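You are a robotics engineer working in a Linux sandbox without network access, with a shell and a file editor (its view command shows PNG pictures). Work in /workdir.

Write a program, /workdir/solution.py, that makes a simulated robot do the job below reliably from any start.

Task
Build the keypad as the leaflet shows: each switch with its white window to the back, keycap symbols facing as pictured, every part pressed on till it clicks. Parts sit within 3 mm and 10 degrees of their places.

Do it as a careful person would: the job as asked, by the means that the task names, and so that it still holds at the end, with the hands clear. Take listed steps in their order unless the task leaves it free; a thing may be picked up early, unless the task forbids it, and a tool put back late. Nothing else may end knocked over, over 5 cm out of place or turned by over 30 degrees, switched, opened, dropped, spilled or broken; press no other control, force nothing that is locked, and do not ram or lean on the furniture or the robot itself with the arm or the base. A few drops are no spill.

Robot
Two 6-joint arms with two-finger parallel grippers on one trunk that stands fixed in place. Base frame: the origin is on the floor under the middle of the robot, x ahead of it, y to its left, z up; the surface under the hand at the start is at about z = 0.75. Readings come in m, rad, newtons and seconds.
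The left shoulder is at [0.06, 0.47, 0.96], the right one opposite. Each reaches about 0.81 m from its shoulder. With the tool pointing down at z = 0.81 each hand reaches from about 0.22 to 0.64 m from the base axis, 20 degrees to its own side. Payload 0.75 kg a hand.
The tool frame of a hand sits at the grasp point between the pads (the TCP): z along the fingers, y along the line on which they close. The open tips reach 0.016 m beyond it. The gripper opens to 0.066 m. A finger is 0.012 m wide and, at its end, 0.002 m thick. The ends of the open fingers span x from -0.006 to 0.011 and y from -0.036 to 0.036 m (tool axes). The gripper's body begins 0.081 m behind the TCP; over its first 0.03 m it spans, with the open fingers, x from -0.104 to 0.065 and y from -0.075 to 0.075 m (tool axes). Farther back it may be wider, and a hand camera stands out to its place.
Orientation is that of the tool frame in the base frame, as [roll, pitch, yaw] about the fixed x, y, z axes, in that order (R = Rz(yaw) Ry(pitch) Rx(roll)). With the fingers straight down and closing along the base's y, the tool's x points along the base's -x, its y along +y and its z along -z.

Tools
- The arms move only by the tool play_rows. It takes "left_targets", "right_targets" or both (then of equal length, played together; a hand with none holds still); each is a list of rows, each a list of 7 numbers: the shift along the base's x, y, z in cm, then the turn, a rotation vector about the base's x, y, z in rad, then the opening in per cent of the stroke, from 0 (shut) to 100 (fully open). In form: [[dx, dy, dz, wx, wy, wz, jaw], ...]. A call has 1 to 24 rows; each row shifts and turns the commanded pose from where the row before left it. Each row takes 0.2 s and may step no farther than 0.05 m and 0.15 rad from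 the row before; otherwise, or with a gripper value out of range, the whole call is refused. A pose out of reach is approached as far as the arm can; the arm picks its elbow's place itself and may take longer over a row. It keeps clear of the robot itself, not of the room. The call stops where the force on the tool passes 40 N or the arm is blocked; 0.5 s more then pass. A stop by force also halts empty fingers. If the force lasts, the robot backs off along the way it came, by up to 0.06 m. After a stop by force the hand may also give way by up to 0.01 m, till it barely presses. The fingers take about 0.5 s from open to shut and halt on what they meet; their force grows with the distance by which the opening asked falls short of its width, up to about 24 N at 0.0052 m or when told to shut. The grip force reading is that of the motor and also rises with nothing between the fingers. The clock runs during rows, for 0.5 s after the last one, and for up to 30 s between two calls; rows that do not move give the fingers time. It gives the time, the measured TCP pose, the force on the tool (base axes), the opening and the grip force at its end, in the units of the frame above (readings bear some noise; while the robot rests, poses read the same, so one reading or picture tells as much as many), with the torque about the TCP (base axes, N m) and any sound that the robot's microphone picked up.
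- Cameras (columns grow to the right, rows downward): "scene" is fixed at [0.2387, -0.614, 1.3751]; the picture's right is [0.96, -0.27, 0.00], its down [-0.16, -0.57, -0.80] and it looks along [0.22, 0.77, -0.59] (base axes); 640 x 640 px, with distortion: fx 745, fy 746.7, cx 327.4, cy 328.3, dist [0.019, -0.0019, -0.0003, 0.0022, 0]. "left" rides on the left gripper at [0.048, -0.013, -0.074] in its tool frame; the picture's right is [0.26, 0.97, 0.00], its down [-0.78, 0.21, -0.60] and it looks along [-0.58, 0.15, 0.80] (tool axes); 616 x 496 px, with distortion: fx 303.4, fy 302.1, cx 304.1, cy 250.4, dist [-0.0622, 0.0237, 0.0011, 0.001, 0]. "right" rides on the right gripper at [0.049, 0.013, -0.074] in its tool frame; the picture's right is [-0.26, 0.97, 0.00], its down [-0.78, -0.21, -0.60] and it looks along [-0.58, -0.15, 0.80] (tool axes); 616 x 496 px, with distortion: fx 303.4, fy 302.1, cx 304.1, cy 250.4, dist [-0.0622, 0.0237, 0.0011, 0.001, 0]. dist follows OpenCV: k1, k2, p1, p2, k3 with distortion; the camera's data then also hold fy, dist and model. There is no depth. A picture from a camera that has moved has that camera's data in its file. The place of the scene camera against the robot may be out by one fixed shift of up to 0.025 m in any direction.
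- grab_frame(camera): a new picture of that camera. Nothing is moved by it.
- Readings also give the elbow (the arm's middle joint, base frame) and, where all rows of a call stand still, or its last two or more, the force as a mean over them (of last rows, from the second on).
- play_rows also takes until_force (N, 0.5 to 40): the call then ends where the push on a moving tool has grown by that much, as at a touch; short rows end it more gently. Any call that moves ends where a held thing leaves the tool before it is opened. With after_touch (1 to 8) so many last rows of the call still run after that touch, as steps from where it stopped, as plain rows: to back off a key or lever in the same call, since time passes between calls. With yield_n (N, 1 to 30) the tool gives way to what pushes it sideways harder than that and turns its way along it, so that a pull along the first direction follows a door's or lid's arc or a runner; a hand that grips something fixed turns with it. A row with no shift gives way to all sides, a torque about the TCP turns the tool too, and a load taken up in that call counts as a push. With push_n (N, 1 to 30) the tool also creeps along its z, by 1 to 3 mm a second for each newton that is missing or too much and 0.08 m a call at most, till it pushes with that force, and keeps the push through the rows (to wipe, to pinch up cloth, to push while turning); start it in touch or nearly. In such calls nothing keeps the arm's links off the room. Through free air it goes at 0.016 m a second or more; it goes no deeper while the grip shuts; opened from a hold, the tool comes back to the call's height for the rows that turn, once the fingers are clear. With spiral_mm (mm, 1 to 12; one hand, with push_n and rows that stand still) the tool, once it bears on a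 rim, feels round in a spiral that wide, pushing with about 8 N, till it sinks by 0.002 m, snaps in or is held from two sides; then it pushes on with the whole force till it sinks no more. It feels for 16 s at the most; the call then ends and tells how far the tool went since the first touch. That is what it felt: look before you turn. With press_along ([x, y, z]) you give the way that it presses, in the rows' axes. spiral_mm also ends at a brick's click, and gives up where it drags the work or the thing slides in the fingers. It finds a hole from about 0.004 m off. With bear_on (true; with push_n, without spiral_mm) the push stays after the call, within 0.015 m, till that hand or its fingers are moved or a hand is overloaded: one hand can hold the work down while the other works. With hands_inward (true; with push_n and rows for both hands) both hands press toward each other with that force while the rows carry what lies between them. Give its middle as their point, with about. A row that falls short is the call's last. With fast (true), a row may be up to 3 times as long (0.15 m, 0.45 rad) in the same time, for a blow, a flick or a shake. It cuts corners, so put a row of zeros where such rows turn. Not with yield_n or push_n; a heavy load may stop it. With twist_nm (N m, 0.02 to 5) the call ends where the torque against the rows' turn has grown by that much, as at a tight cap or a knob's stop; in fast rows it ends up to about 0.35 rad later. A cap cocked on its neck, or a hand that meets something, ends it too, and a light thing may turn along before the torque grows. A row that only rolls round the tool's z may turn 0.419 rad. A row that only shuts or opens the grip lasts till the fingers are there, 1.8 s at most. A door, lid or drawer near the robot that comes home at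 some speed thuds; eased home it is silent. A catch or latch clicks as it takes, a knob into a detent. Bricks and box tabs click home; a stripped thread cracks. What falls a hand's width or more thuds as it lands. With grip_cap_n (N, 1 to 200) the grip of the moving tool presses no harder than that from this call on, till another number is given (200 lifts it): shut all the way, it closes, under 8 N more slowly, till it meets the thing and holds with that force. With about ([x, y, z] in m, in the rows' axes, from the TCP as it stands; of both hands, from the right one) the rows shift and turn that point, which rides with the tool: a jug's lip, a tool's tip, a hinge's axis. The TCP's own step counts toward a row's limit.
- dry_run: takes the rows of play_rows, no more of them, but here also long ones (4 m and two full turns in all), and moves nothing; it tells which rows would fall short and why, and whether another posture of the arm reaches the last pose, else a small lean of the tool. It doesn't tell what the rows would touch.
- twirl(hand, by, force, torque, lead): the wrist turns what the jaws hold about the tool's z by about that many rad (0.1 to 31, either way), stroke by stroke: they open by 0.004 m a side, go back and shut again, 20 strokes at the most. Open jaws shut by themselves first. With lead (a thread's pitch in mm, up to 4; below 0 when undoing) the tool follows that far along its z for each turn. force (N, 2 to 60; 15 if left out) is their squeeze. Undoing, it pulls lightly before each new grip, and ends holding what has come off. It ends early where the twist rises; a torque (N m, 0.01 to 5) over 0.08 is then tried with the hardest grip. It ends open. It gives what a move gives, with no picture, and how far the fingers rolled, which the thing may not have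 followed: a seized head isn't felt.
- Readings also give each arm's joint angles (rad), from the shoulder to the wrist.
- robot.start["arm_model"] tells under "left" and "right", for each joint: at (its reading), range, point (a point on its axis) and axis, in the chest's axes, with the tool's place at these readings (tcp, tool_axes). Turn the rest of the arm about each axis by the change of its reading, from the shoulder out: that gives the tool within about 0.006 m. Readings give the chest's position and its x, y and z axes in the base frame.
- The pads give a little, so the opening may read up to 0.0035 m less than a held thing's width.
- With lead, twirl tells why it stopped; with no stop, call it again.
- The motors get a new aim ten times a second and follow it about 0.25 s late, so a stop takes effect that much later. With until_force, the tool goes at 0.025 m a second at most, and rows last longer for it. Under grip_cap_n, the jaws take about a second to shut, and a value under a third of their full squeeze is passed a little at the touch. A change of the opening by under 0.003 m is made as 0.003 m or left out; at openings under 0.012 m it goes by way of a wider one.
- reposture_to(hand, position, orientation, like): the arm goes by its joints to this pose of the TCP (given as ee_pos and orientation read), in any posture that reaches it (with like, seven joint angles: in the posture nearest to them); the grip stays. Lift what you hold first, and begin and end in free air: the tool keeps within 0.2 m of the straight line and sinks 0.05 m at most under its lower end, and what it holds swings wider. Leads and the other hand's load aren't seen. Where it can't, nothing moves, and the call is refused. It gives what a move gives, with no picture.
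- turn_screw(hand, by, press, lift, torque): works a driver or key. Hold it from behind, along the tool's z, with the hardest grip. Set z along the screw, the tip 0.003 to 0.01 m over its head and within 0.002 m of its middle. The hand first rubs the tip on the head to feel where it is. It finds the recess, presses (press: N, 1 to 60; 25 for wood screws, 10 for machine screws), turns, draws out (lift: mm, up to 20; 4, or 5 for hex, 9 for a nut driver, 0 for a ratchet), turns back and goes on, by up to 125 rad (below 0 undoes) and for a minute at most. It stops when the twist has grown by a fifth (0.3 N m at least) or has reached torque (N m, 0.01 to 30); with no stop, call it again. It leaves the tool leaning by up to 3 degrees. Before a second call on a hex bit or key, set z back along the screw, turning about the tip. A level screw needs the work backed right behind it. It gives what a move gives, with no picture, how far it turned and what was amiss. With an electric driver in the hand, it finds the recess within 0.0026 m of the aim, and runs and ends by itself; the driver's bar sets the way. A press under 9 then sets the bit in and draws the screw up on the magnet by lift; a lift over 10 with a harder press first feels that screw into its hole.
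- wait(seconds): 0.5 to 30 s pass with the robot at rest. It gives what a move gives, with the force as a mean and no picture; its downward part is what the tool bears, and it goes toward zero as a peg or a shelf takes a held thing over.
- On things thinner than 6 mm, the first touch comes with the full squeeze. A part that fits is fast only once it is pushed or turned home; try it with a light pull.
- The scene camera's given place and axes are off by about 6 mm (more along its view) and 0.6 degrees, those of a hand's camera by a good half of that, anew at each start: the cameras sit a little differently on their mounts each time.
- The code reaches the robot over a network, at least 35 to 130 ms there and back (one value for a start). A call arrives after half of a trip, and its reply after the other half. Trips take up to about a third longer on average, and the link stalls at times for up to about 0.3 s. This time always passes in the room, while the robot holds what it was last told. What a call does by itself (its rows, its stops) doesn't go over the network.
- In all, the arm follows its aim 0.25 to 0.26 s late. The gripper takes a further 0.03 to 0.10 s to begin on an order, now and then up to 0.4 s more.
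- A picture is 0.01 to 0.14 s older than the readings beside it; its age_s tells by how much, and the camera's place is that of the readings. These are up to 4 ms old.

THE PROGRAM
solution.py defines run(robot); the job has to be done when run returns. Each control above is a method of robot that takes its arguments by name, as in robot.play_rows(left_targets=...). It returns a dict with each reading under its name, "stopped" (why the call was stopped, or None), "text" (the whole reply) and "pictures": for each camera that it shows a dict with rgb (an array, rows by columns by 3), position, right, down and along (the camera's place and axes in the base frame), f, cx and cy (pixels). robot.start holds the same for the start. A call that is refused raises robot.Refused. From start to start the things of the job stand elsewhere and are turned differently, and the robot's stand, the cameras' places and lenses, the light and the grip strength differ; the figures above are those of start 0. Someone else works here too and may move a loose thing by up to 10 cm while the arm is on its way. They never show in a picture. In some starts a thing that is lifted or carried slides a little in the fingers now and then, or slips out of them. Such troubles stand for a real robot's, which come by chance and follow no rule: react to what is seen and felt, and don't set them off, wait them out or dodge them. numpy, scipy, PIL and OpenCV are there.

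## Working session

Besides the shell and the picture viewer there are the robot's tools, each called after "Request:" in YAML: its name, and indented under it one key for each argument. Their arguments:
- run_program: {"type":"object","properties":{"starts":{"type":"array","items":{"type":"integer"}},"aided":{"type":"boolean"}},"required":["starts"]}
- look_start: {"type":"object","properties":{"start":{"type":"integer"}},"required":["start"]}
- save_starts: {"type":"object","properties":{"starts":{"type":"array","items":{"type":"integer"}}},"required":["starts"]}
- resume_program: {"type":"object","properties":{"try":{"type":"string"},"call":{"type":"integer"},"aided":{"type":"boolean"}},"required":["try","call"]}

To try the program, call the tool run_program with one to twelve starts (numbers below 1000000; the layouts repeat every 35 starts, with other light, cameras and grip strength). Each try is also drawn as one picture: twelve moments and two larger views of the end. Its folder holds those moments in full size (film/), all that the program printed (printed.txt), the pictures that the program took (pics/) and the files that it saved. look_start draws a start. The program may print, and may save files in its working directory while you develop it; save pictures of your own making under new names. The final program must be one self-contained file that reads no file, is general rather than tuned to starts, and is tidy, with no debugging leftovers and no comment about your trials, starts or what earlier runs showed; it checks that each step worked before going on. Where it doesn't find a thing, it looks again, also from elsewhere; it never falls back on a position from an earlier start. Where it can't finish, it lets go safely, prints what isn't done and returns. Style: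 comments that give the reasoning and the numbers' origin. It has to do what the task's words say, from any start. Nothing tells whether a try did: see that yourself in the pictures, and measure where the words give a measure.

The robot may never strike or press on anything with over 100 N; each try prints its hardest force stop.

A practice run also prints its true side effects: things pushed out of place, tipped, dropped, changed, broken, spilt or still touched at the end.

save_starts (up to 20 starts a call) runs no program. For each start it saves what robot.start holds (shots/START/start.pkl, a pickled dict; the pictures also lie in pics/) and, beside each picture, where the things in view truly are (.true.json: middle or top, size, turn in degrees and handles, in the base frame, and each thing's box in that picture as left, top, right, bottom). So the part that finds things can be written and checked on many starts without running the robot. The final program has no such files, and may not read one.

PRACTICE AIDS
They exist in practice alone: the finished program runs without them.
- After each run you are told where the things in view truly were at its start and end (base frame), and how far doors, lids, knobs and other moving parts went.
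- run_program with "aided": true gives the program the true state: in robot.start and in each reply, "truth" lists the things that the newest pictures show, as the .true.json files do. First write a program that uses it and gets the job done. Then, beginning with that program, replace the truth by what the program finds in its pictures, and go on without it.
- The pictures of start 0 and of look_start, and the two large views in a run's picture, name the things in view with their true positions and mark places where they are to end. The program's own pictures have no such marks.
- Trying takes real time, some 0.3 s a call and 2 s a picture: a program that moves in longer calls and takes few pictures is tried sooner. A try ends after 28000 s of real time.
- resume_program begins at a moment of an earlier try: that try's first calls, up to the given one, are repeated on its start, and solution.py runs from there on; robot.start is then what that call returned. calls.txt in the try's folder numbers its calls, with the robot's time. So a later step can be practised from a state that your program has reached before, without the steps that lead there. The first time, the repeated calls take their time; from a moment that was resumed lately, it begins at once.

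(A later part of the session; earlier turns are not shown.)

```bash
cd /workdir && cat src/h_table.py src/i_plan.py
```

```text
from f_parts import *  #DEV
# --------------------------------------------------------------- the table

# The map covers all that the arms reach, in cells of 2 mm.
MAP_CENTRE, MAP_HALF, CELL = np.array([0.42, 0.03, TABLE]), 0.46, 2 * MM


def distance_from(mask):
    return cv2.distanceTransform((~mask).astype(np.uint8), cv2.DIST_L2, 5) * CELL


class Table:
    """Where the wooden top is, what stands round it, and where it is bare."""

    def __init__(self, views):
        plans = [self.plan(view) for view in views]
        self.points = plans[0].points
        x = self.points[..., 0]
        # What stands hides wood in some views but never shows it in a wrong place.
        wood = np.any([plan.seen & (wooden(plan.image) > 0.5) for plan in plans], 0)
        wood = distance_from(distance_from(~wood) > 7 * MM) < 8 * MM
        _, labels, stats, _ = cv2.connectedComponentsWithStats(wood.astype(np.uint8))
        top = labels == 1 + stats[1:, cv2.CC_STAT_AREA].argmax()
        # Closing over 4 cm takes in whatever lies on the top or at its edge.
        outside = np.pad((distance_from(top) > 0.04)[1:-1, 1:-1], 1, constant_values=True)
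        self.top = distance_from(outside) > 0.04
        ends = np.where(self.top, x, 0).max(0)[np.abs(self.points[0, :, 1] - 0.05) < 0.15]
        self.leaflet = np.percentile(ends, 30)
        # The leaflet leans back by 15 degrees. Its neighbours on the bench stand up
        # to 0.11 high, and from 0.2 in front of it.
        self.off = distance_from(self.top)
        beyond = np.minimum(self.off / np.tan(15 * DEG), 0.28)
        self.around = np.where(x > self.leaflet, beyond,
                               np.minimum(beyond, 0.11) * (x > self.leaflet - 0.2))
        self.bare, self.racks = np.zeros_like(self.top), np.zeros_like(self.top)
        for plan in plans:
            self.note(plan)

    @staticmethod
    def plan(view):
        plan = Plan(view, MAP_CENTRE, MAP_HALF, CELL)
        offset = plan.points - view.pose.p
        plan.seen &= np.hypot(offset[..., 0], offset[..., 1]) < -1.4 * offset[..., 2]
        plan.image = cv2.GaussianBlur(plan.image, (0, 0), 1.3)
        return plan

    def note(self, plan):
        """Bare is what looks like wood and has no edge but the thin streaks of its grain."""
        shade = np.log(plan.image + 12)
        slope = np.hypot(cv2.Sobel(shade, -1, 1, 0), cv2.Sobel(shade, -1, 0, 1)).max(2) / 8
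        seen = distance_from(~plan.seen) > 3 * CELL
        # The racks are of a yellower wood, with a hue of 60 against the table's 52.
        rack = tints(cv2.GaussianBlur(plan.image, (0, 0), 2))[0] > 56.5
        marked = ((wooden(plan.image) < 0.5) | (slope > 0.04) | rack).astype(np.float32)
        self.bare[seen] = (self.top & (cv2.GaussianBlur(marked, (0, 0), 2) < 0.45))[seen]
        self.racks[seen] = (rack & (wooden(plan.image) > 0.5))[seen]
        self.room = distance_from(~self.bare)
        # Things on the top are under 0.026 high; 0.008 is a margin.
        self.height = self.around + np.where(self.room > 0.01, 0.008, 0.026)

    def at(self, layer, points):
        cells = np.round((np.asarray(points)[..., :2] - self.points[0, 0, :2]) / CELL).astype(int)
        cells = np.clip(cells, 0, len(layer) - 1)
        return layer[cells[..., 0], cells[..., 1]]


def sightings(view, part, table):
    """Blobs of the part's colour and size on the wooden top, as (merit, place)."""
    image = cv2.GaussianBlur(view.image, (0, 0), 0.8)
    free = np.ones(image.shape[:2], np.uint8)
    for cover in view.covers:
        paint(free, cover, 0)
    free = cv2.erode(free, np.ones((5, 5)))
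    mask = colouring(part, image) > 0.5
    if part.hue is None:
        # Unless it glares, the knob is far darker than what lies round it.
        bright = image.mean(2).clip(0, 255).astype(np.uint8)
        mask |= bright < 0.45 * cv2.medianBlur(bright, 75)
    mask = cv2.morphologyEx(mask * free, cv2.MORPH_CLOSE, np.ones((3, 3)))
    wood, found = wooden(image), []
    for contour in cv2.findContours(mask, cv2.RETR_EXTERNAL, cv2.CHAIN_APPROX_SIMPLE)[0]:
        centre, sides, _ = cv2.minAreaRect(contour)
        place = view.on_level(centre, TABLE + 0.012)
        if min(sides) < 3 or not table.at(table.top, place):
            continue
        pixel = ((place - view.pose.p) @ view.pose.R[:, 2]) / view.focal[0]
        misfit = np.log((np.array(sides) + 1) * pixel / (part.width + MM))
        around = view.project(place + disc(50, -8, sides=24) * MM)
        around = around[view.inside(around)].astype(int)[:, ::-1]
        shown = free[tuple(around.T)]
        merit = (np.exp(-0.5 * misfit @ misfit / 0.3 ** 2)
                 * (wood[tuple(around.T)] @ shown + 1) / (shown.sum() + 2))
        if merit > 0.05:
            found.append((merit, place))
    return found


def leads(views, part, table, taken):
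    """Places where the part may be, the likeliest first; those taken by other parts are
    unlikely. A drawing on the leaflet lands on another place of the table from every
    view, so it finds no support."""
    found = [sightings(view, part, table) for view in views]
    ranked = []
    for _, place in itertools.chain(*found):
        near = [max([merit for merit, other in some if norm(other - place) < 0.018], default=0)
                for some in found]
        merit = sum(near) / (1 + sum(view.shows(place) for view in views))
        ranked.append((merit * (0.1 if any(norm(place - p) < 0.012 for p in taken) else 1), place))
    chosen = []
    for merit, place in sorted(ranked, key=lambda lead: -lead[0]):
        if all(norm(place - other) > 0.02 for other in chosen):
            chosen.append(place)
    leads.last = sorted([m for m, p in ranked if any(p is c for c in chosen)])[::-1]  #DEV
    return chosen[:3]


def case_sightings(view, centre, half, count):
    """Level poses at which the edges in the picture run like the case's outline and
    its three holes. Directions are taken twice over, so that their sign drops out."""
    cell = 1.5 * MM
    plan = Plan(view, np.r_[centre[:2], TABLE + CASE_HEIGHT], half, cell)
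    shade = np.log(plan.image + 12)
    gx, gy = cv2.Sobel(shade, -1, 0, 1) / 8, cv2.Sobel(shade, -1, 1, 0) / 8
    xx, yy, xy = (gx * gx).sum(2), (gy * gy).sum(2), (gx * gy).sum(2)
    cos, sin = (cv2.GaussianBlur(f / (xx + yy + 0.05 ** 2) * plan.seen, (0, 0), 1.3)
                for f in (xx - yy, 2 * xy))
    marks = []
    for corners, weight in [(ring(119, 53, 0), 1)] + [(ring(15, 15, 0, x=x), 2.5) for x in KEY_X]:
        for a, b in zip(corners, np.roll(corners, 1, 0)):
            sign = 1 if a[0] == b[0] else -1
            marks += [(x, y, weight * sign) for x, y, _ in np.linspace(a, b, int(norm(a - b)))]
    marks, match = np.array(marks), []
    for yaw in np.arange(0, 360, 5) * DEG:
        cells = np.round(marks[:, :2] @ rot_z(yaw)[:2, :2].T * MM / cell).astype(int) + 46
        kernel = np.zeros((93, 93), np.float32)
        np.add.at(kernel, tuple(cells.T), marks[:, 2] / np.abs(marks[:, 2]).sum())
        field = (cos * np.cos(2 * yaw) + sin * np.sin(2 * yaw)).astype(np.float32)
        match.append(cv2.filter2D(field, -1, kernel, borderType=cv2.BORDER_CONSTANT))
    match, found = np.array(match), []
    for _ in range(count):
        k, i, j = np.unravel_index(match.argmax(), match.shape)
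        found.append(Pose(plan.place([i, j]), rot_z(k * 5 * DEG)))
        match[np.arange(k - 3, k + 4) % 72, max(i - 6, 0):i + 7, max(j - 6, 0):j + 7] = -1
    return found


def case_score(view, case, pose, edges):
    """The share of its edges, marked down where the top shows wood (a rack has edges much
    like the case) or the parts in it lack their colours (it looks alike end for end)."""
    def mean(measure, points):
        points = pose(points)
        shown = view.shows(points)
        return (measure(view.sample(view.project(points)[None])[0]) @ shown + 0.5) / (shown.sum() + 1)

    rim = np.vstack([np.linspace([-52, y, 0], [52, y, 0], 12) for y in (-19, 19)]) * MM
    topmost = {part.seat.p[0]: part for part in case.fitted}.values()
    colours = [mean(lambda image: colouring(part, image), part.seat(ring(11, 11, 4.9) * MM))
               for part in topmost]
    return (edges * min(1, 1.4 - mean(wooden, rim)) * min(1, 0.7 + view.shows(pose(rim)).mean())
            * min(1, 0.5 + np.mean(colours or 1)))


def fit_case(view, case, starts, shift, turn, reaches):
    group = case.group()
    fits = [fit(view, group, start, [shift] * 3 + [turn] * 3, None, reaches) for start in starts]
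    return best((case_score(view, case, pose, edges), pose) for pose, edges in fits)


def shunt_case(view, case, pose, shifts):
    """The best of level fits shifted lengthwise (mm); the row of keys has so many
    crosswise edges that a fit easily catches on the wrong ones."""
    level = Pose(view.on_level(view.project(pose.p), TABLE + CASE_HEIGHT), rot_z(pose.yaw))
    return fit_case(view, case, [level @ Pose([shift * MM, 0, 0]) for shift in shifts],
                    3 * MM, 1.5 * DEG, (2.5, 1.5, 1, 0.8))


def find_case(view, case, centre, half):
    """The score and pose of the case, with the parts in it, within half of centre."""
    starts = case_sightings(view, centre, half + 0.065, 4)
    result = fit_case(view, case, starts, 0.015, 4 * DEG, (6, 4, 3, 2, 1.2, 0.8))
    if not case.fitted:
        return result
    starts += [start @ Pose(R=rot_z(np.pi)) for start in starts[:2]] + [case.pose]
    result = best([result, fit_case(view, case, starts[4:], 0.015, 4 * DEG, (6, 4, 3, 2, 1.2, 0.8))])
    return best([result, shunt_case(view, case, result[1], range(-18, 19, 3))])


def follow_case(view, case):
    """The score and pose of the case, within some millimetres of where it was."""
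    start = case.pose if case.pose.tilt > 4 * DEG else Pose(case.pose.p, rot_z(case.pose.yaw))
    result = fit_case(view, case, [start, slide(view, case.group(), start, 13 * MM)],
                      5 * MM, 2 * DEG, (4, 3, 2, 1.2, 0.8))
    if result[0] > 0.62:
        return result
    return best([result, shunt_case(view, case, result[1], (-6, -4, -2, 0, 2, 4, 6))])


def case_leads(views, case, table):
    found = [find_case(view, case, view.on_level(view.centre - [0, 110], TABLE), 0.17)
             for view in views]
    chosen = []
    case_leads.last = found  #DEV
    for _, pose in sorted(found, key=lambda result: -result[0]):
        # It may overhang the top's edge, and hide it.
        if table.at(table.off, pose.p) < 0.05 and all(norm(pose.p - p) > 0.04 for p in chosen):
            chosen.append(np.r_[pose.p[:2], TABLE + CASE_HEIGHT])
    return chosen[:3]
from g_robot import *  #DEV
from h_table import *  #DEV
# ---------------------------------------------------------------- planning

# Corners of the hand behind its fingers (mm): the fingers' rail, the housing on one
# side, the camera on the other, and the wrist.
HULL = MM * np.vstack([ring(70, 150, -90), ring(70, 150, -127), ring(70, 75, -90),
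                       ring(50, 56, -97, x=-81), ring(50, 56, -150, x=-81),
                       ring(28, 66, -90, x=49), ring(70, 70, -216)])
# Balls on the hand (centre and radius, mm) that the robot holds off a crosswise edge of
# its own body at this x and z; fitted to what dry_run tells.
BALLS = MM * np.array([[0, 0, -195, 101], [8, -6, -44, 125], [-109, 0, -137, 80],
                       [-5, 58, -65, 97], [-5, -58, -65, 97]])
BODY_EDGE = (0.1, 0.817)
# Between these distances from its shoulder an arm holds a position to a millimetre.
STEADY = (0.38, 0.51)
# Leans at which the hand's body still clears a bare table.
LEANS = np.array([-35, -27, -15, 0, 15, 27, 35, 42, 50]) * DEG
# How far beyond a thing's origin the fingertips go. On a switch they take the flange:
# higher up it squirts out, lower down they meet the case before it is in.
DEPTH = {"switch": 2.2 * MM, "cap": 1.5 * MM, "knob": 2.5 * MM, "case": 13 * MM}


class Trouble(Exception):
    """A step did not come out as it should."""


def lifted(pose, height):
    return pose.moved(max(TABLE + height - pose.p[2], 0) * UP)


def backed(pose, distance):
    return pose.moved(-distance * pose.R[:, 2])


class Planner:
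    """Chooses poses and ways for the hands. Costs are in units of one small risk."""

    def __init__(self):
        self.table = self.case = self.builder = None
        self.loose, self.shunned = [], []

    def case_height(self, points):
        """The height over the table, at these points, of the case with all on it."""
        if self.case.pose is None:
            return np.zeros(len(points))
        x, y, _ = np.abs(self.case.pose.inv()(points)).T
        return np.select([(x < 0.052) & (y < 0.014), (x < 0.063) & (y < 0.03)], [0.042, 0.024])

    def risk(self, hand, pose, slack=None):
        """The cost of a pose: for the body in things, and joints near their ends."""
        slack = hand.room(pose) if slack is None else slack
        points = pose(HULL)
        height = 0.026
        if self.table is not None:
            height = np.maximum(self.table.at(self.table.height, points), self.case_height(points))
        sunk = (TABLE + height - points[:, 2]).max()
        gaps = (pose(BALLS[:, :3])[:, ::2] - BODY_EDGE).clip(0)
        trunk = (BALLS[:, 3] + 0.006 - np.hypot(*gaps.T)).max()
        return (max(sunk, 0) / 0.005 + max(trunk, 0) / 0.002 + 5 * max(0.12 - slack, 0)
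                + 100 * (slack < 0))

    def way(self, hand, goal):
        """Poses that lead to goal: up, across and down, drawn back from the leaflet
        and stood upright where the straight way would brush something."""
        def clear_of_all(pose):
            place = np.r_[min(pose.p[0], 0.36), pose.p[1], max(pose.p[2], TABLE + 0.14)]
            place[:2] += (hand.shoulder - place)[:2] * max(1 - 0.46 / hand.span(place), 0)
            return Pose(place, rot(swing(pose.R[:, 2], -UP)) @ pose.R)

        def cost(way):
            postures = hand.way(way)
            return 0.01 * len(postures) + max(
                self.risk(hand, hand.truly(hand.forward(q)), hand.slack(q) + 0.04) for q in postures)

        height = 0.065 if norm(goal.minus(hand.pose)[:2]) > 0.02 else 0.0
        first, last = lifted(hand.pose, height), lifted(goal, height)
        detours = [[], [clear_of_all(first)], [clear_of_all(last)],
                   [clear_of_all(first), clear_of_all(last)]]
        return min(([first, *detour, last, goal] for detour in detours), key=cost)

    def vantage(self, hand, place, distance, anew):
        """The cost and pose for looking at place from about that distance; if anew, from
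        another side than now. The line of sight passes between the fingertips, or over
        what they hold."""
        options = []
        for yaw, lean, extra in itertools.product(np.arange(-180, 180, 20) * DEG,
                                                  np.array([-12, 0, 15, 30]) * DEG,
                                                  (0, 0.05, 0.1, 0.2)):
            R = pointing(yaw, lean)
            ray = R @ [-0.15 if hand.held else -0.4, 0.1 * hand.sign, 0.92]
            pose = Pose(place - ray / norm(ray) * (distance + extra) - R @ hand.camera.p, R)
            options.append((self.risk(hand, pose) + 25 * extra + 2 * lean ** 2
                            + (-0.4 if anew else 0.1) * norm(pose.minus(hand.pose)[3:]), pose))
        return min(options, key=lambda option: option[0])

    @staticmethod
    def hold(thing, R):
        """The fingertips' pose on the thing; their lower corner stays off its floor."""
        # A part on its side is taller, and its distance is judged less well.
        depth = DEPTH[thing.kind] + 3 * MM * (abs(thing.pose.R[2, 2]) < 0.5)
        place = thing.pose.p + depth * R[:, 2]
        place[2] = max(place[2], thing.floor(thing.pose) + 1.5 * MM + 5 * MM * abs(R[2, 0]))
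        return Pose(place, R)

    def grasp_risk(self, hand, thing, pose):
        """Also counts the fingers on a neighbour, and lines on which a grasp has failed."""
        section = [finger_section(side, thing.width + 12 * MM, back)
                   for side in (1, -1) for back in (0, 12)]
        points = pose(np.vstack(section) * MM)
        crowded = sum(np.linalg.norm(points - other.pose.p, axis=1).min() < 0.014
                      for other in self.loose if other is not thing and other.pose is not None)
        if thing is not self.case:
            crowded += np.any(TABLE + self.case_height(points) > points[:, 2] + 3 * MM)
        if pose.p[2] < TABLE + 0.011:
            # Racks are 9 mm high. One under both fingers is one that the thing stands on.
            on_rack = self.table.at(self.table.racks, points).reshape(2, -1).mean(1)
            crowded += min(2 * np.ptp(on_rack), 1)
        alike = np.array([line @ pose.R[:, 1] for line in thing.missed])
        return self.risk(hand, pose) + 4 * crowded + (alike ** 8 * (2 + 0.5 * alike)).sum()

    def final_grasp(self, part):
        """Tool axes with which the builder can take the part straight to its seat, or
        None. The fingers close from front to back, where the neighbours leave room."""
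        hand = self.builder
        if part.pose.tilt > 45 * DEG:
            return None
        axes = part.pose.R if part.pose.tilt > 10 * DEG else rot_z(part.pose.yaw)
        turns = np.arange(0, 360, 30 if part.kind == "knob" else 180) * DEG
        poses = [self.hold(part, axes @ pointing(turn)) for turn in turns]
        # A nearly straight arm finds the depth of the grasp too coarsely.
        costs = [self.grasp_risk(hand, part, pose) + 9 * (hand.joints(pose)[2] < 0.85) for pose in poses]
        choice = np.argmin([cost + 0.1 * abs(hand.joints(pose)[5]) + 2 * abs(pose.R[2, 1])
                            for cost, pose in zip(costs, poses)])
        return poses[choice].R if costs[choice] < 3 else None

    def bench_cost(self, hand, case):
        """What speaks against hand building on the case there, with either grasp."""
        seats = case(np.array([[KEY_X[0] * MM, 0, 0], [SHAFT_X * MM, 0, 0]]))
        span = hand.span(seats)
        return (max(self.risk(hand, Pose(seat, pointing(case.yaw + turn)))
                    for seat in seats for turn in (0, np.pi))
                + max(span.max() - STEADY[1], STEADY[0] - span.min(), 0) / 0.015)

    def spots(self, thing):
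        """Bare places for the thing in the builder's steady reach, as (cost, pose)."""
        table, hand = self.table, self.builder
        points = table.points[::5, ::5][table.room[::5, ::5] > 0.02]
        span = hand.span(points)
        cost = (np.maximum(span - STEADY[1] + 0.01, STEADY[0] - span).clip(0) / 0.02
                + (points[:, 0] - table.leaflet + 0.14).clip(0) / 0.01
                + (0.255 - points[:, 0]).clip(0) / 0.01
                + sum(4 * (np.linalg.norm(points - place, axis=1) < 0.06) for place in self.shunned))
        gap = np.linalg.norm((points - self.case.pose.p)[:, :2], axis=1)
        if thing is self.case:
            outline = np.vstack([ring(120, 54, 0), ring(60, 54, 0), ring(0, 74, 0), ring(120, 0, 0),
                                 ring(60, 0, 0), ring(0, 30, 0)]) * MM
            yaws = np.arange(0, 180, 15) * DEG
            room = np.array([table.at(table.room, points[:, None] + outline @ rot_z(yaw).T).min(1)
                             for yaw in yaws])
            cost = cost + gap + (0.025 - room).clip(0) / 0.01 + 50 * (room < 0.008)
        else:
            yaws = [0.0]
            cost = (cost + gap + (0.045 - table.at(table.room, points)).clip(0) / 0.008
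                    + (0.11 - gap).clip(0) / 0.01)[None]
        chosen = []
        for k, i in zip(*np.unravel_index(np.argsort(cost, axis=None)[:4000], cost.shape)):
            if len(chosen) < 24 and cost[k, i] < 50 and all(
                    norm(points[i] - pose.p) + 0.04 * abs(np.sin(yaws[k] - pose.yaw)) > 0.03
                    for _, pose in chosen):
                chosen.append((cost[k, i], Pose(points[i], rot_z(yaws[k]))))
        if thing is self.case:
            chosen = [(cost + self.bench_cost(hand, pose.moved(CASE_HEIGHT * UP)), pose)
                      for cost, pose in chosen]
        return chosen

    def berth(self, hand, thing, spots, lean):
        """The cost, place and tool axes for setting the thing down with that lean. One
        that lies on its head has to be taken once more there, leaning the other way."""
        leans = [lean, (-27 if lean > 0 else 35) * DEG] if thing.pose.tilt > 125 * DEG else [lean]
        options = [(np.inf, None, None)]
        for cost, spot in sorted(spots, key=lambda option: option[0]):
            if cost < min(option[0] for option in options):
                turns = np.arange(0, 360, 180 if thing is self.case else 30) * DEG
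                for turn in turns:
                    poses = [Pose(spot.p + 0.006 * UP, pointing(spot.yaw + turn, each)) for each in leans]
                    options.append((cost + max(self.risk(hand, pose) for pose in poses)
                                    + 0.05 * abs(hand.joints(poses[0])[5]), spot.p, poses[0].R))
        return min(options, key=lambda option: option[0])

    @staticmethod
    def tilt_cost(thing, tilt):
        """A cap or knob that is set down askew falls upright; a switch may stay leaning.
        Of a thing that lies on its head, one turn can only bring it on to its side."""
        allowed = {"case": 3, "switch": 15, "cap": 35, "knob": 30}[thing.kind] * DEG
        return min((tilt / allowed) ** 2, 4 + 4 * tilt)

    def ferry(self, hands, thing):
        """The cheapest way to take the thing to a bare place and stand it upright, as
        (cost, hand, tool axes for taking it, place, tool axes there)."""
        spots, pose = self.spots(thing), thing.pose
        faces = pose.R[:, 1:2] if thing is self.case else pose.R[:, :2]
        square = [np.arctan2(face[1], face[0]) + k * np.pi / 2 for face in faces.T for k in (1, -1)]
        askew = [0] if thing is self.case else [0, -15, 15, -30, 30, 45]
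        options = []
        for hand in hands:
            berths = {lean: self.berth(hand, thing, spots, lean) for lean in LEANS}
            for yaw, off, lean in itertools.product(square, np.array(askew) * DEG, LEANS):
                R = pointing(yaw + off, lean)
                if thing.kind == "knob":
                    skew = np.arcsin(abs(pose.R[:, 2] @ R[:, 1]))
                else:
                    skew = np.arccos(min(np.abs(R[:, 1] @ faces).max(), 1))
                cost = (self.grasp_risk(hand, thing, self.hold(thing, R)) + (skew / 0.35) ** 2
                        + lean ** 2 + 0.3 * (hand is not self.builder))
                for berth_cost, place, final in berths.values():
                    if place is not None:
                        tilt = Pose(R=final @ R.T @ pose.R).tilt
                        options.append((cost + berth_cost + self.tilt_cost(thing, tilt),
                                        hand, R, place, final))
        return min(options, key=lambda option: option[0], default=(np.inf,) * 5)
```

```bash
cd /workdir && cat src/j_job.py
```

```text
from i_plan import *  #DEV
def note(*words): pass  #DEV
# ----------------------------------------------------------------- the job

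# Fingertip places and leans from which the left hand's camera sees all of its side.
SURVEY = [(0.32, 0.29, -15), (0.42, 0.28, 15), (0.41, 0.08, 15), (0.33, 0.05, -5),
          (0.27, 0.08, -18)]
SURVEY_HEIGHT = 0.22
SETBACKS = (Trouble, Blocked)


class Job:
    """Builds the keypad. One arm, the builder, sets all parts; the case and any part
    that it cannot take squarely are first ferried into its steady reach."""

    def __init__(self, robot):
        self.hands = [Hand(robot, side) for side in ("left", "right")]
        self.parts = part_list()
        self.case = Part("case", "case", case_shape(), 53.8)
        self.plan = Planner()
        self.plan.case, self.plan.loose = self.case, list(self.parts)
        self.out = list(self.hands)
        self.views, self.surveys = [], 0

    # ---- moving and looking

    def park(self, hand):
        hand.go(*self.plan.way(hand, Pose([0.3, 0.5 * hand.sign, 1.0], pointing(0))))
        self.out.remove(hand)

    def travel(self, hand, goal, jaw=None):
        """The arms hold each other off, so only one is out over the table at a time."""
        for other in [other for other in self.out if other is not hand]:
            self.park(other)
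        self.out = [hand]
        hand.go(*self.plan.way(hand, goal), jaw=None if hand.held else jaw)
        if norm(goal.p - hand.pose.p) > 0.03:
            raise Trouble("the arm fell short")

    def look_at(self, place, distance, hand=None, anew=False):
        hands = [hand] if hand else self.hands
        options = [(self.plan.vantage(hand, place, distance, anew), hand) for hand in hands]
        (_, pose), hand = min(options, key=lambda o: o[0][0] + 0.7 * (o[1] not in self.out))
        self.travel(hand, pose, STROKE)
        view = hand.look(hand.frames)
        self.plan.table.note(Table.plan(view))
        return hand, view

    def survey(self):
        """Look the whole table over with both hands, each time from other places."""
        shift = 0.025 * np.array([np.sin(2 * self.surveys), np.sin(4.5 * self.surveys), 0])
        self.surveys += 1
        self.views = []
        for hand in sorted(self.hands, key=lambda hand: hand not in self.out):
            views = []
            for x, y, lean in SURVEY:
                # The camera is toed in by 15 degrees.
                self.travel(hand, Pose(shift + [x, y * hand.sign, TABLE + SURVEY_HEIGHT],
                                       pointing(-15 * DEG * hand.sign, lean * DEG)), STROKE)
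                views.append(hand.look())
            if not hand.calibrated:
                hand.calibrate(views)
                note("calibrated", hand.side, hand.gains * 100, [v.grain for v in views], hand.frames)  #DEV
            self.views += [(hand, view) for view in views]
        self.read_survey()

    def read_survey(self):
        views = [hand.place_view(view) for hand, view in self.views]
        self.plan.table = Table(views)
        taken = []
        for part in self.plan.loose:
            # The other parts have grey and black in them too; the knob comes last.
            part.leads = leads(views, part, self.plan.table, taken if part.hue is None else [])
            part.pose = Pose(part.leads[0]) if part.leads else None
            taken += part.leads[:1]
        self.case.leads = case_leads(views, self.case, self.plan.table)
        note("survey", self)  #DEV

    def find(self, thing, hand=None):
        """Follow the leads till a close look shows the thing; when they run out, survey
        again. Gives the hand that saw it, and its view."""
        distance = 0.21 if thing is self.case else 0.16
        for attempt in range(4):
            for step in range(5):
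                if not thing.leads:
                    break
                place = thing.leads.pop(0)
                score, pose, seer, view = self.spot(thing, place, distance, hand)
                if score < thing.clear and (step == 0 or score > thing.doubtful):
                    # Glare and shadows look different from another side.
                    score, pose, seer, view = best([
                        (score, pose, seer, view), self.spot(thing, place, distance + 0.03, hand, True)])
                if score < thing.doubtful:
                    continue
                if norm((pose.p - place)[:2]) < 0.04:
                    thing.pose, thing.leads = pose, [pose.p]
                    return seer, view
                thing.leads.insert(0, pose.p)
                thing.missed = []
            if attempt < 3:
                self.survey()
        raise Trouble(f"the {thing.name} is not to be seen")

    def spot(self, thing, place, distance, hand, anew=False):
        """Look for the thing as far from place as it may have been moved. Gives its
        score and pose, the hand that looked, and the view."""
        hand, view = self.look_at(place, distance, hand, anew)
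        if thing is self.case:
            score, pose = find_case(view, thing, place, 0.11)
        else:
            seen = sorted(sightings(view, thing, self.plan.table), key=lambda sighting: -sighting[0])
            places = [other for _, other in seen if norm(other - place) < 0.13][:3]
            if all(norm(other - place) > 0.012 for other in places):
                places.append(place)
            score, pose = best(recognise(view, thing, other) for other in places)
        note("spot", thing, score, pose)  #DEV
        return score, pose, hand, view

    def track(self, view, thing):
        """Refine the thing's pose from a closer view; gives the score."""
        if thing is self.case:
            score, pose = follow_case(view, thing)
        else:
            score, pose = follow(view, thing)
        note("track", thing, score, pose)  #DEV
        if score < thing.doubtful:
            raise Trouble(f"the {thing.name} is no longer there")
        thing.pose, thing.leads = pose, [pose.p]
        return score

    # ---- taking and setting down

    def sight(self, view, thing, R, final):
        """Track the thing; gives the score, and the tool axes turned along with it."""
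        before = thing.pose.R
        score = self.track(view, thing)
        tip = swing(before[:, 2], thing.pose.R[:, 2])
        spin = 0 if thing.kind == "knob" else Pose(R=(rot(tip) @ before).T @ thing.pose.R).yaw
        if norm(tip) > 30 * DEG or final and abs(spin) > 45 * DEG:
            raise Trouble(f"the {thing.name} lies otherwise than it seemed")
        if thing.pose.tilt < 10 * DEG:
            return score, rot_z(wrap(4 * spin) / 4) @ R
        return score, rot(final * (tip + spin * before[:, 2]) / 2) @ R

    def take(self, hand, thing, R, final=False):
        """Close in on the thing with these tool axes, looking twice, and grip it."""
        thing.missed.append(R[:, 1])
        # A hand that is rolled sideways has one finger close to the table.
        jaw = min(thing.width + (0.016 if abs(R[2, 1]) < 0.2 else 0.01), STROKE)
        gap = thing.top + DEPTH[thing.kind] + 0.006
        self.travel(hand, backed(self.plan.hold(thing, R), 0.04), jaw + 0.012)
        far_score, R = self.sight(hand.look(hand.frames), thing, R, final)
        far = thing.pose.p
        hand.go(backed(self.plan.hold(thing, R), gap), stride=0.01)
        view = hand.look(hand.frames)
        score, R = self.sight(view, thing, R, final)
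        # Distance is judged from size; the clearer of the two views counts more.
        thing.pose.p += (ramp(far_score - score, 0.1, 0.5)
                         * (view.beside(view.project(thing.pose.p), far) - thing.pose.p))
        goal = self.plan.hold(thing, R)
        if norm(np.cross(goal.p - hand.pose.p, R[:, 2])) > 2.5 * MM:
            hand.go(backed(goal, gap), stride=0.006)
        hand.go(backed(goal, 3 * MM), stride=0.005, jaw=jaw)
        if hand.pose.p[2] > goal.p[2] + 8 * MM:
            raise Trouble(f"a finger lands on something beside the {thing.name}")
        if R[2, 2] < -0.99:
            hand.reach(goal, 1 * MM, 0.6 * MM)
        else:
            hand.go(goal, stride=0.003)
            if 1.5 * MM < norm(goal.p - hand.pose.p) and not hand.bears():
                hand.go(goal, stride=0.003)
        if norm(hand.pose.p - goal.p) > 4.5 * MM:
            raise Trouble(f"the fingers do not get to the {thing.name}")
        at = hand.pose  #DEV
        hand.grip(0)
        note("gripped", thing, hand.width * 1000, (at.p - goal.p) * 1000)  #DEV
        # Askew, a square part is held by its corners; by its stem, a switch reads 3 mm.
        if not 0.7 * thing.width < hand.width < 1.5 * thing.width:
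            raise Trouble(f"the {thing.name} was not gripped")
        hand.held, hand.held_at = thing, hand.pose.inv() @ thing.pose
        hand.held_at.p[1] = 0
        hand.go(hand.pose.moved(0.03 * UP), stride=0.015)
        self.check_grip(hand)
        thing.missed.pop()

    @staticmethod
    def check_grip(hand):
        if hand.width < 0.7 * hand.held.width:
            raise Trouble(f"the {hand.held.name} slipped out")

    def set_down(self, hand, place, R):
        """The arm is soft, so aiming 2 mm under the table lands the thing with 1 or 2 N."""
        thing = hand.held
        lying = Pose(R=R) @ hand.held_at
        goal = Pose(place - lying.p + (lying.p[2] - thing.floor(lying)) * UP, R)
        self.plan.shunned.append(place)
        self.travel(hand, goal.moved(0.035 * UP))
        self.check_grip(hand)
        hand.go(goal.moved(0.008 * UP), stride=0.01)
        hand.go(goal.moved(-0.002 * UP), stride=0.003, free=False)
        note("set down", thing, (hand.pose.p - goal.p) * 1000, hand.force, (hand.pose @ hand.held_at).tilt / DEG)  #DEV
        if hand.pose.p[2] > goal.p[2] + 0.012:
            raise Trouble(f"the {thing.name} does not get down to the table")
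        self.plan.shunned.pop()
        self.let_go(hand)
        thing.missed = []

    def let_go(self, hand):
        """Take the load off, open a little and draw the fingers out the way they point."""
        if hand.held:
            hand.held.pose = hand.pose @ hand.held_at
            hand.held.leads = [hand.held.pose.p]
        hand.held = None
        hand.aim = hand.q + SAG
        hand.grip(hand.width + 0.009)
        hand.go(backed(hand.pose, 0.012), hand.pose.moved(0.03 * UP - 0.012 * hand.pose.R[:, 2]),
                stride=0.008)

    def ferry(self, thing, cost, hand, R, place, final):
        note("ferry", thing, cost, hand, R, place, final)  #DEV
        if cost > 50:
            raise Trouble(f"no safe way to move the {thing.name}")
        self.take(hand, thing, R)
        self.set_down(hand, place, final)

    def put_aside(self, hand):
        """Stand what the hand holds on a place that a fresh look shows to be bare."""
        def berth():
            thing, spots = hand.held, self.plan.spots(hand.held)
            options = [self.plan.berth(hand, thing, spots, lean) for lean in LEANS]
            options = [(cost + self.plan.tilt_cost(thing, Pose(R=R @ hand.held_at.R).tilt), place, R)
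                       for cost, place, R in options if place is not None]
            if not options:
                raise Trouble("no bare place")
            return min(options, key=lambda option: option[0])[1:]

        hand.go(hand.pose.moved(0.025 * UP), stride=0.008)
        self.look_at(berth()[0], 0.2, hand)
        self.set_down(hand, *berth())

    def recover(self):
        """After a setback: empty the hand without dropping anything, and lift it clear."""
        for hand in list(self.out):
            for _ in range(4):
                try:
                    hand.play([hand.q + SAG])
                    if hand.held and hand.width > 0.6 * hand.held.width:
                        self.put_aside(hand)
                    else:
                        self.let_go(hand)
                    break
                except SETBACKS as setback:
                    print("While recovering:", setback)

    def persist(self, step, *things):
        """Try a step till it works, eight times at most."""
        for _ in range(8):
            try:
                step(*things)
                return True
            except SETBACKS as setback:
                print("Setback:", setback)
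                note("SETBACK", setback)  #DEV
                self.recover()
        return False

    # ---- building

    def prepare(self):
        """Survey, level both hands on the case, and choose the builder."""
        self.survey()
        for hand in sorted(self.hands, key=lambda hand: hand not in self.out):
            _, view = self.find(self.case, hand)
            self.case.pose = hand.level(view, self.case.pose)
            note("level", hand.side, hand.lean / DEG, hand.rise * 1000)  #DEV
        self.read_survey()
        self.case.leads.insert(0, self.case.pose.p)
        costs = []
        for hand in self.hands:
            self.plan.builder = hand
            costs.append(min(self.plan.bench_cost(hand, self.case.pose),
                             self.plan.ferry(self.hands, self.case)[0] + 1)
                         + sum(hand.span(part.pose.p) > 0.62 for part in self.parts if part.pose) / 2)
        self.plan.builder = self.hands[np.argmin(costs)]
        note("builder", np.array(costs))  #DEV

    def ready_case(self):
        """Have the case lie flat where the builder is steady, as far as there is room."""
        builder, before = self.plan.builder, self.case.pose
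        for moves in range(4):
            near = builder.span(self.case.pose.p) < 0.6
            hand, view = self.find(self.case, builder if near else None)
            # A tilt that shows on two bare places in turn is the hand's own.
            if moves and self.case.pose.tilt < (4 * DEG if moves == 1 else 12 * DEG):
                self.case.pose = hand.level(view, self.case.pose)
                note("level", hand.side, hand.lean / DEG, hand.rise * 1000)  #DEV
            # Where it has already been built on, it lies flat.
            settled = self.case.fitted and norm((self.case.pose.p - before.p)[:2]) < 0.015
            propped = self.case.pose.tilt > 4 * DEG and not settled
            here = self.plan.bench_cost(builder, self.case.pose) + 20 * propped
            if here < 1.5:
                return
            move = self.plan.ferry(self.hands, self.case)
            if here < min(move[0] + 1, 15):
                return
            self.ferry(self.case, *move)
        raise Trouble("no good place for the case")

    def gauge(self, part):
        """The held part's pose against its seat, both fitted in one picture, so that
        the arm's errors drop out."""
        hand = self.plan.builder
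        self.check_grip(hand)
        view = hand.look(hand.frames)
        score, pose = in_hand(view, part, hand.held_at, hand.sign)
        note("in hand", part, score, view, pose)  #DEV
        if score < 0.7 * part.doubtful:
            raise Trouble(f"the {part.name} has turned in the fingers")
        hand.held_at = view.hand.inv() @ pose
        if part.kind == "switch" and hand.held_at.p[2] < -4.3 * MM:
            raise Trouble(f"the {part.name} has slid up between the fingers")
        view.covers[-1] = silhouette(view, part.shape, pose)
        self.track(view, self.case)
        offset = self.case.pose.inv() @ pose
        offset.p[:2] -= part.seat.p[:2]
        note("gauge", part, offset, hand.force)  #DEV
        return offset

    def over_seat(self, part, height):
        seat = self.case.pose @ Pose(np.r_[part.seat.p[:2], height])
        return seat @ self.plan.builder.held_at.inv()

    def line_up(self, part):
        """Bring the held part square over its seat, 5 mm above the rim."""
        hand = self.plan.builder
        for _ in range(4):
            hand.go(self.over_seat(part, part.rim + 5 * MM), stride=0.008)
            offset = self.gauge(part)
            if norm(offset.p[:2]) < 4 * MM and offset.tilt < 2.5 * DEG:
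                return

    def feel_in(self, part):
        """Land the part with 2 or 3 N and stir it till it sinks. The arm wanders by a
        millimetre, more than the fit allows, and a harder push would drag the case."""
        hand = self.plan.builder
        rim = self.over_seat(part, part.rim)
        miss = rim.minus(hand.pose)
        hover = hand.q + hand.joint_step(miss[:3], miss[5]) + SAG
        dip = np.eye(6)[1] * (BAND[1] + 3.5 * MM / hand.span(rim.p))
        rest = hover + dip
        hand.play([hover + dip / 2, rest, rest])
        for radius in (3, 4, 5, 4, 0):
            miss = rim.p - hand.pose.p
            note("landed", -self.case.pose.R.T @ miss * 1000, hand.force)  #DEV
            if miss[2] > part.sink or not radius:
                break
            rest = rest + hand.joint_step([miss[0] / 2, miss[1] / 2, 0])
            sizes = np.interp(range(12), [-1, 1, 8, 11], [0, radius * MM, radius * MM, 0])
            hand.play([rest + hand.joint_step(rot_z(k * np.pi / 3)[:, 0] * size)
                       for k, size in enumerate(sizes)])
        return self.gauge(part)

    def press(self, most):
        """Press down, harder step by step, till something clicks (parts take 13 to 19 N)
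        or the force reads most."""
        hand = self.plan.builder
        rest, last = hand.aim.copy(), 0
        for force in (14, 18, 22, 26, 30):
            if hand.clicked() or hand.force[2] > most:
                break
            hand.play([rest + hand.load(f) for f in np.linspace(last, force, 4)])
            note("press", force, hand.force, hand.pose.p * 1000, hand.sounds)  #DEV
            last = force
        hand.play([rest + hand.load(last / 2), rest])
        return hand.clicked()

    def above(self, part, height):
        """The fingertips' pose that high over the seated part, closing from front to back."""
        hand = self.plan.builder
        place = self.case.pose(part.seat.p + (part.top + height) * UP)
        return min((Pose(place, pointing(self.case.pose.yaw + turn)) for turn in (0, np.pi)),
                   key=lambda pose: self.plan.risk(hand, pose) + norm(pose.minus(hand.pose)[3:]) / 3)

    def inspect(self, part):
        """The part's pose against its seat, or None if it does not stand square in it."""
        hand = self.plan.builder
        self.travel(hand, self.above(part, 0.025), 0.05)
        view = hand.look(hand.frames)
        self.track(view, self.case)
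        score, offset = at_seat(view, part, self.case.pose)
        note("inspect", part, score, offset)  #DEV
        part.pose = self.case.pose @ part.seat @ offset
        part.leads = [part.pose.p]
        square = (score > 0.7 * part.doubtful and norm(offset.p[:2]) < 3 * MM and offset.tilt < 15 * DEG
                  and (part.kind == "knob" or abs(offset.yaw) < 10 * DEG))
        return offset if square else None

    def press_home(self, part):
        """Press on a part that stands loose in its seat, with the shut fingertips."""
        hand = self.plan.builder
        self.travel(hand, self.above(part, 0.016), 0)
        hand.reach(self.above(part, 5 * MM), 0.8 * MM, 1.5 * MM)
        hand.sounds = []
        hand.nudge(self.above(part, -2 * MM), stride=0.003, free=False)
        part.clicked = self.press(28)
        hand.go(hand.pose.moved(0.025 * UP), stride=0.01)

    def insert(self, part):
        """Set the held part into its seat and let go of it."""
        hand = self.plan.builder
        if part.kind == "knob":
            # Any turn of the knob will do, so the wrist takes the easier one.
            R = min((pointing(self.case.pose.yaw + turn) for turn in (0, np.pi)),
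                    key=lambda R: abs(hand.joints(Pose(self.case.pose.p, R))[5]))
            hand.held_at.R = R.T @ rot_z(self.case.pose.yaw)
        self.travel(hand, self.over_seat(part, part.rim + 0.04))
        self.gauge(part)
        hand.sounds = []
        for _ in range(4):
            self.line_up(part)
            offset = self.feel_in(part)
            if part.kind == "switch":
                # The fingertips meet the case 1.5 mm before a switch is home.
                part.placed = offset.p[2] < part.rim - 1 * MM
            elif norm(offset.p[:2]) < 1.5 * MM:
                if not self.press(20) and part.kind == "knob":
                    # A weak grip slides down the knob; well on its shaft, it stands by itself.
                    part.placed = self.gauge(part).p[2] < part.rim - 6 * MM
            part.clicked = hand.clicked()
            if part.placed or part.clicked:
                part.placed = True
                return self.let_go(hand)
            hand.nudge(self.over_seat(part, part.rim + 8 * MM), stride=0.004)
        raise Trouble(f"the {part.name} does not go in")

    def fetch(self, part):
        """Get the part into the builder's hand, the right way round for its seat."""
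        for _ in range(5):
            self.find(part)
            R = self.plan.final_grasp(part)
            if R is not None:
                return self.take(self.plan.builder, part, R, final=True)
            self.ferry(part, *self.plan.ferry(self.hands, part))
        raise Trouble(f"the {part.name} does not come to hand")

    def install(self, part):
        if part.placed:
            self.find(self.case, self.plan.builder)
        else:
            self.ready_case()
            self.fetch(part)
            self.insert(part)
        for _ in range(4):
            offset = self.inspect(part)
            if offset is None:
                break
            if part.clicked:
                return
            self.press_home(part)
        part.placed = False
        raise Trouble(f"the {part.name} is not home")

    def build(self):
        if not self.persist(self.prepare):
            return
        for part in self.parts:
            if not self.persist(self.install, part):
                return
            self.case.fitted.append(part)
            self.plan.loose.remove(part)
            note("SEATED", part)  #DEV

    def finish(self):
        for hand in list(self.out):
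            self.persist(self.park, hand)
        missing = [part.name for part in self.parts if part not in self.case.fitted]
        print("Not done: " + ", ".join(missing) if missing else "The keypad is built.")


def run(robot):
    job = Job(robot)
    job.build()
    job.finish()
```

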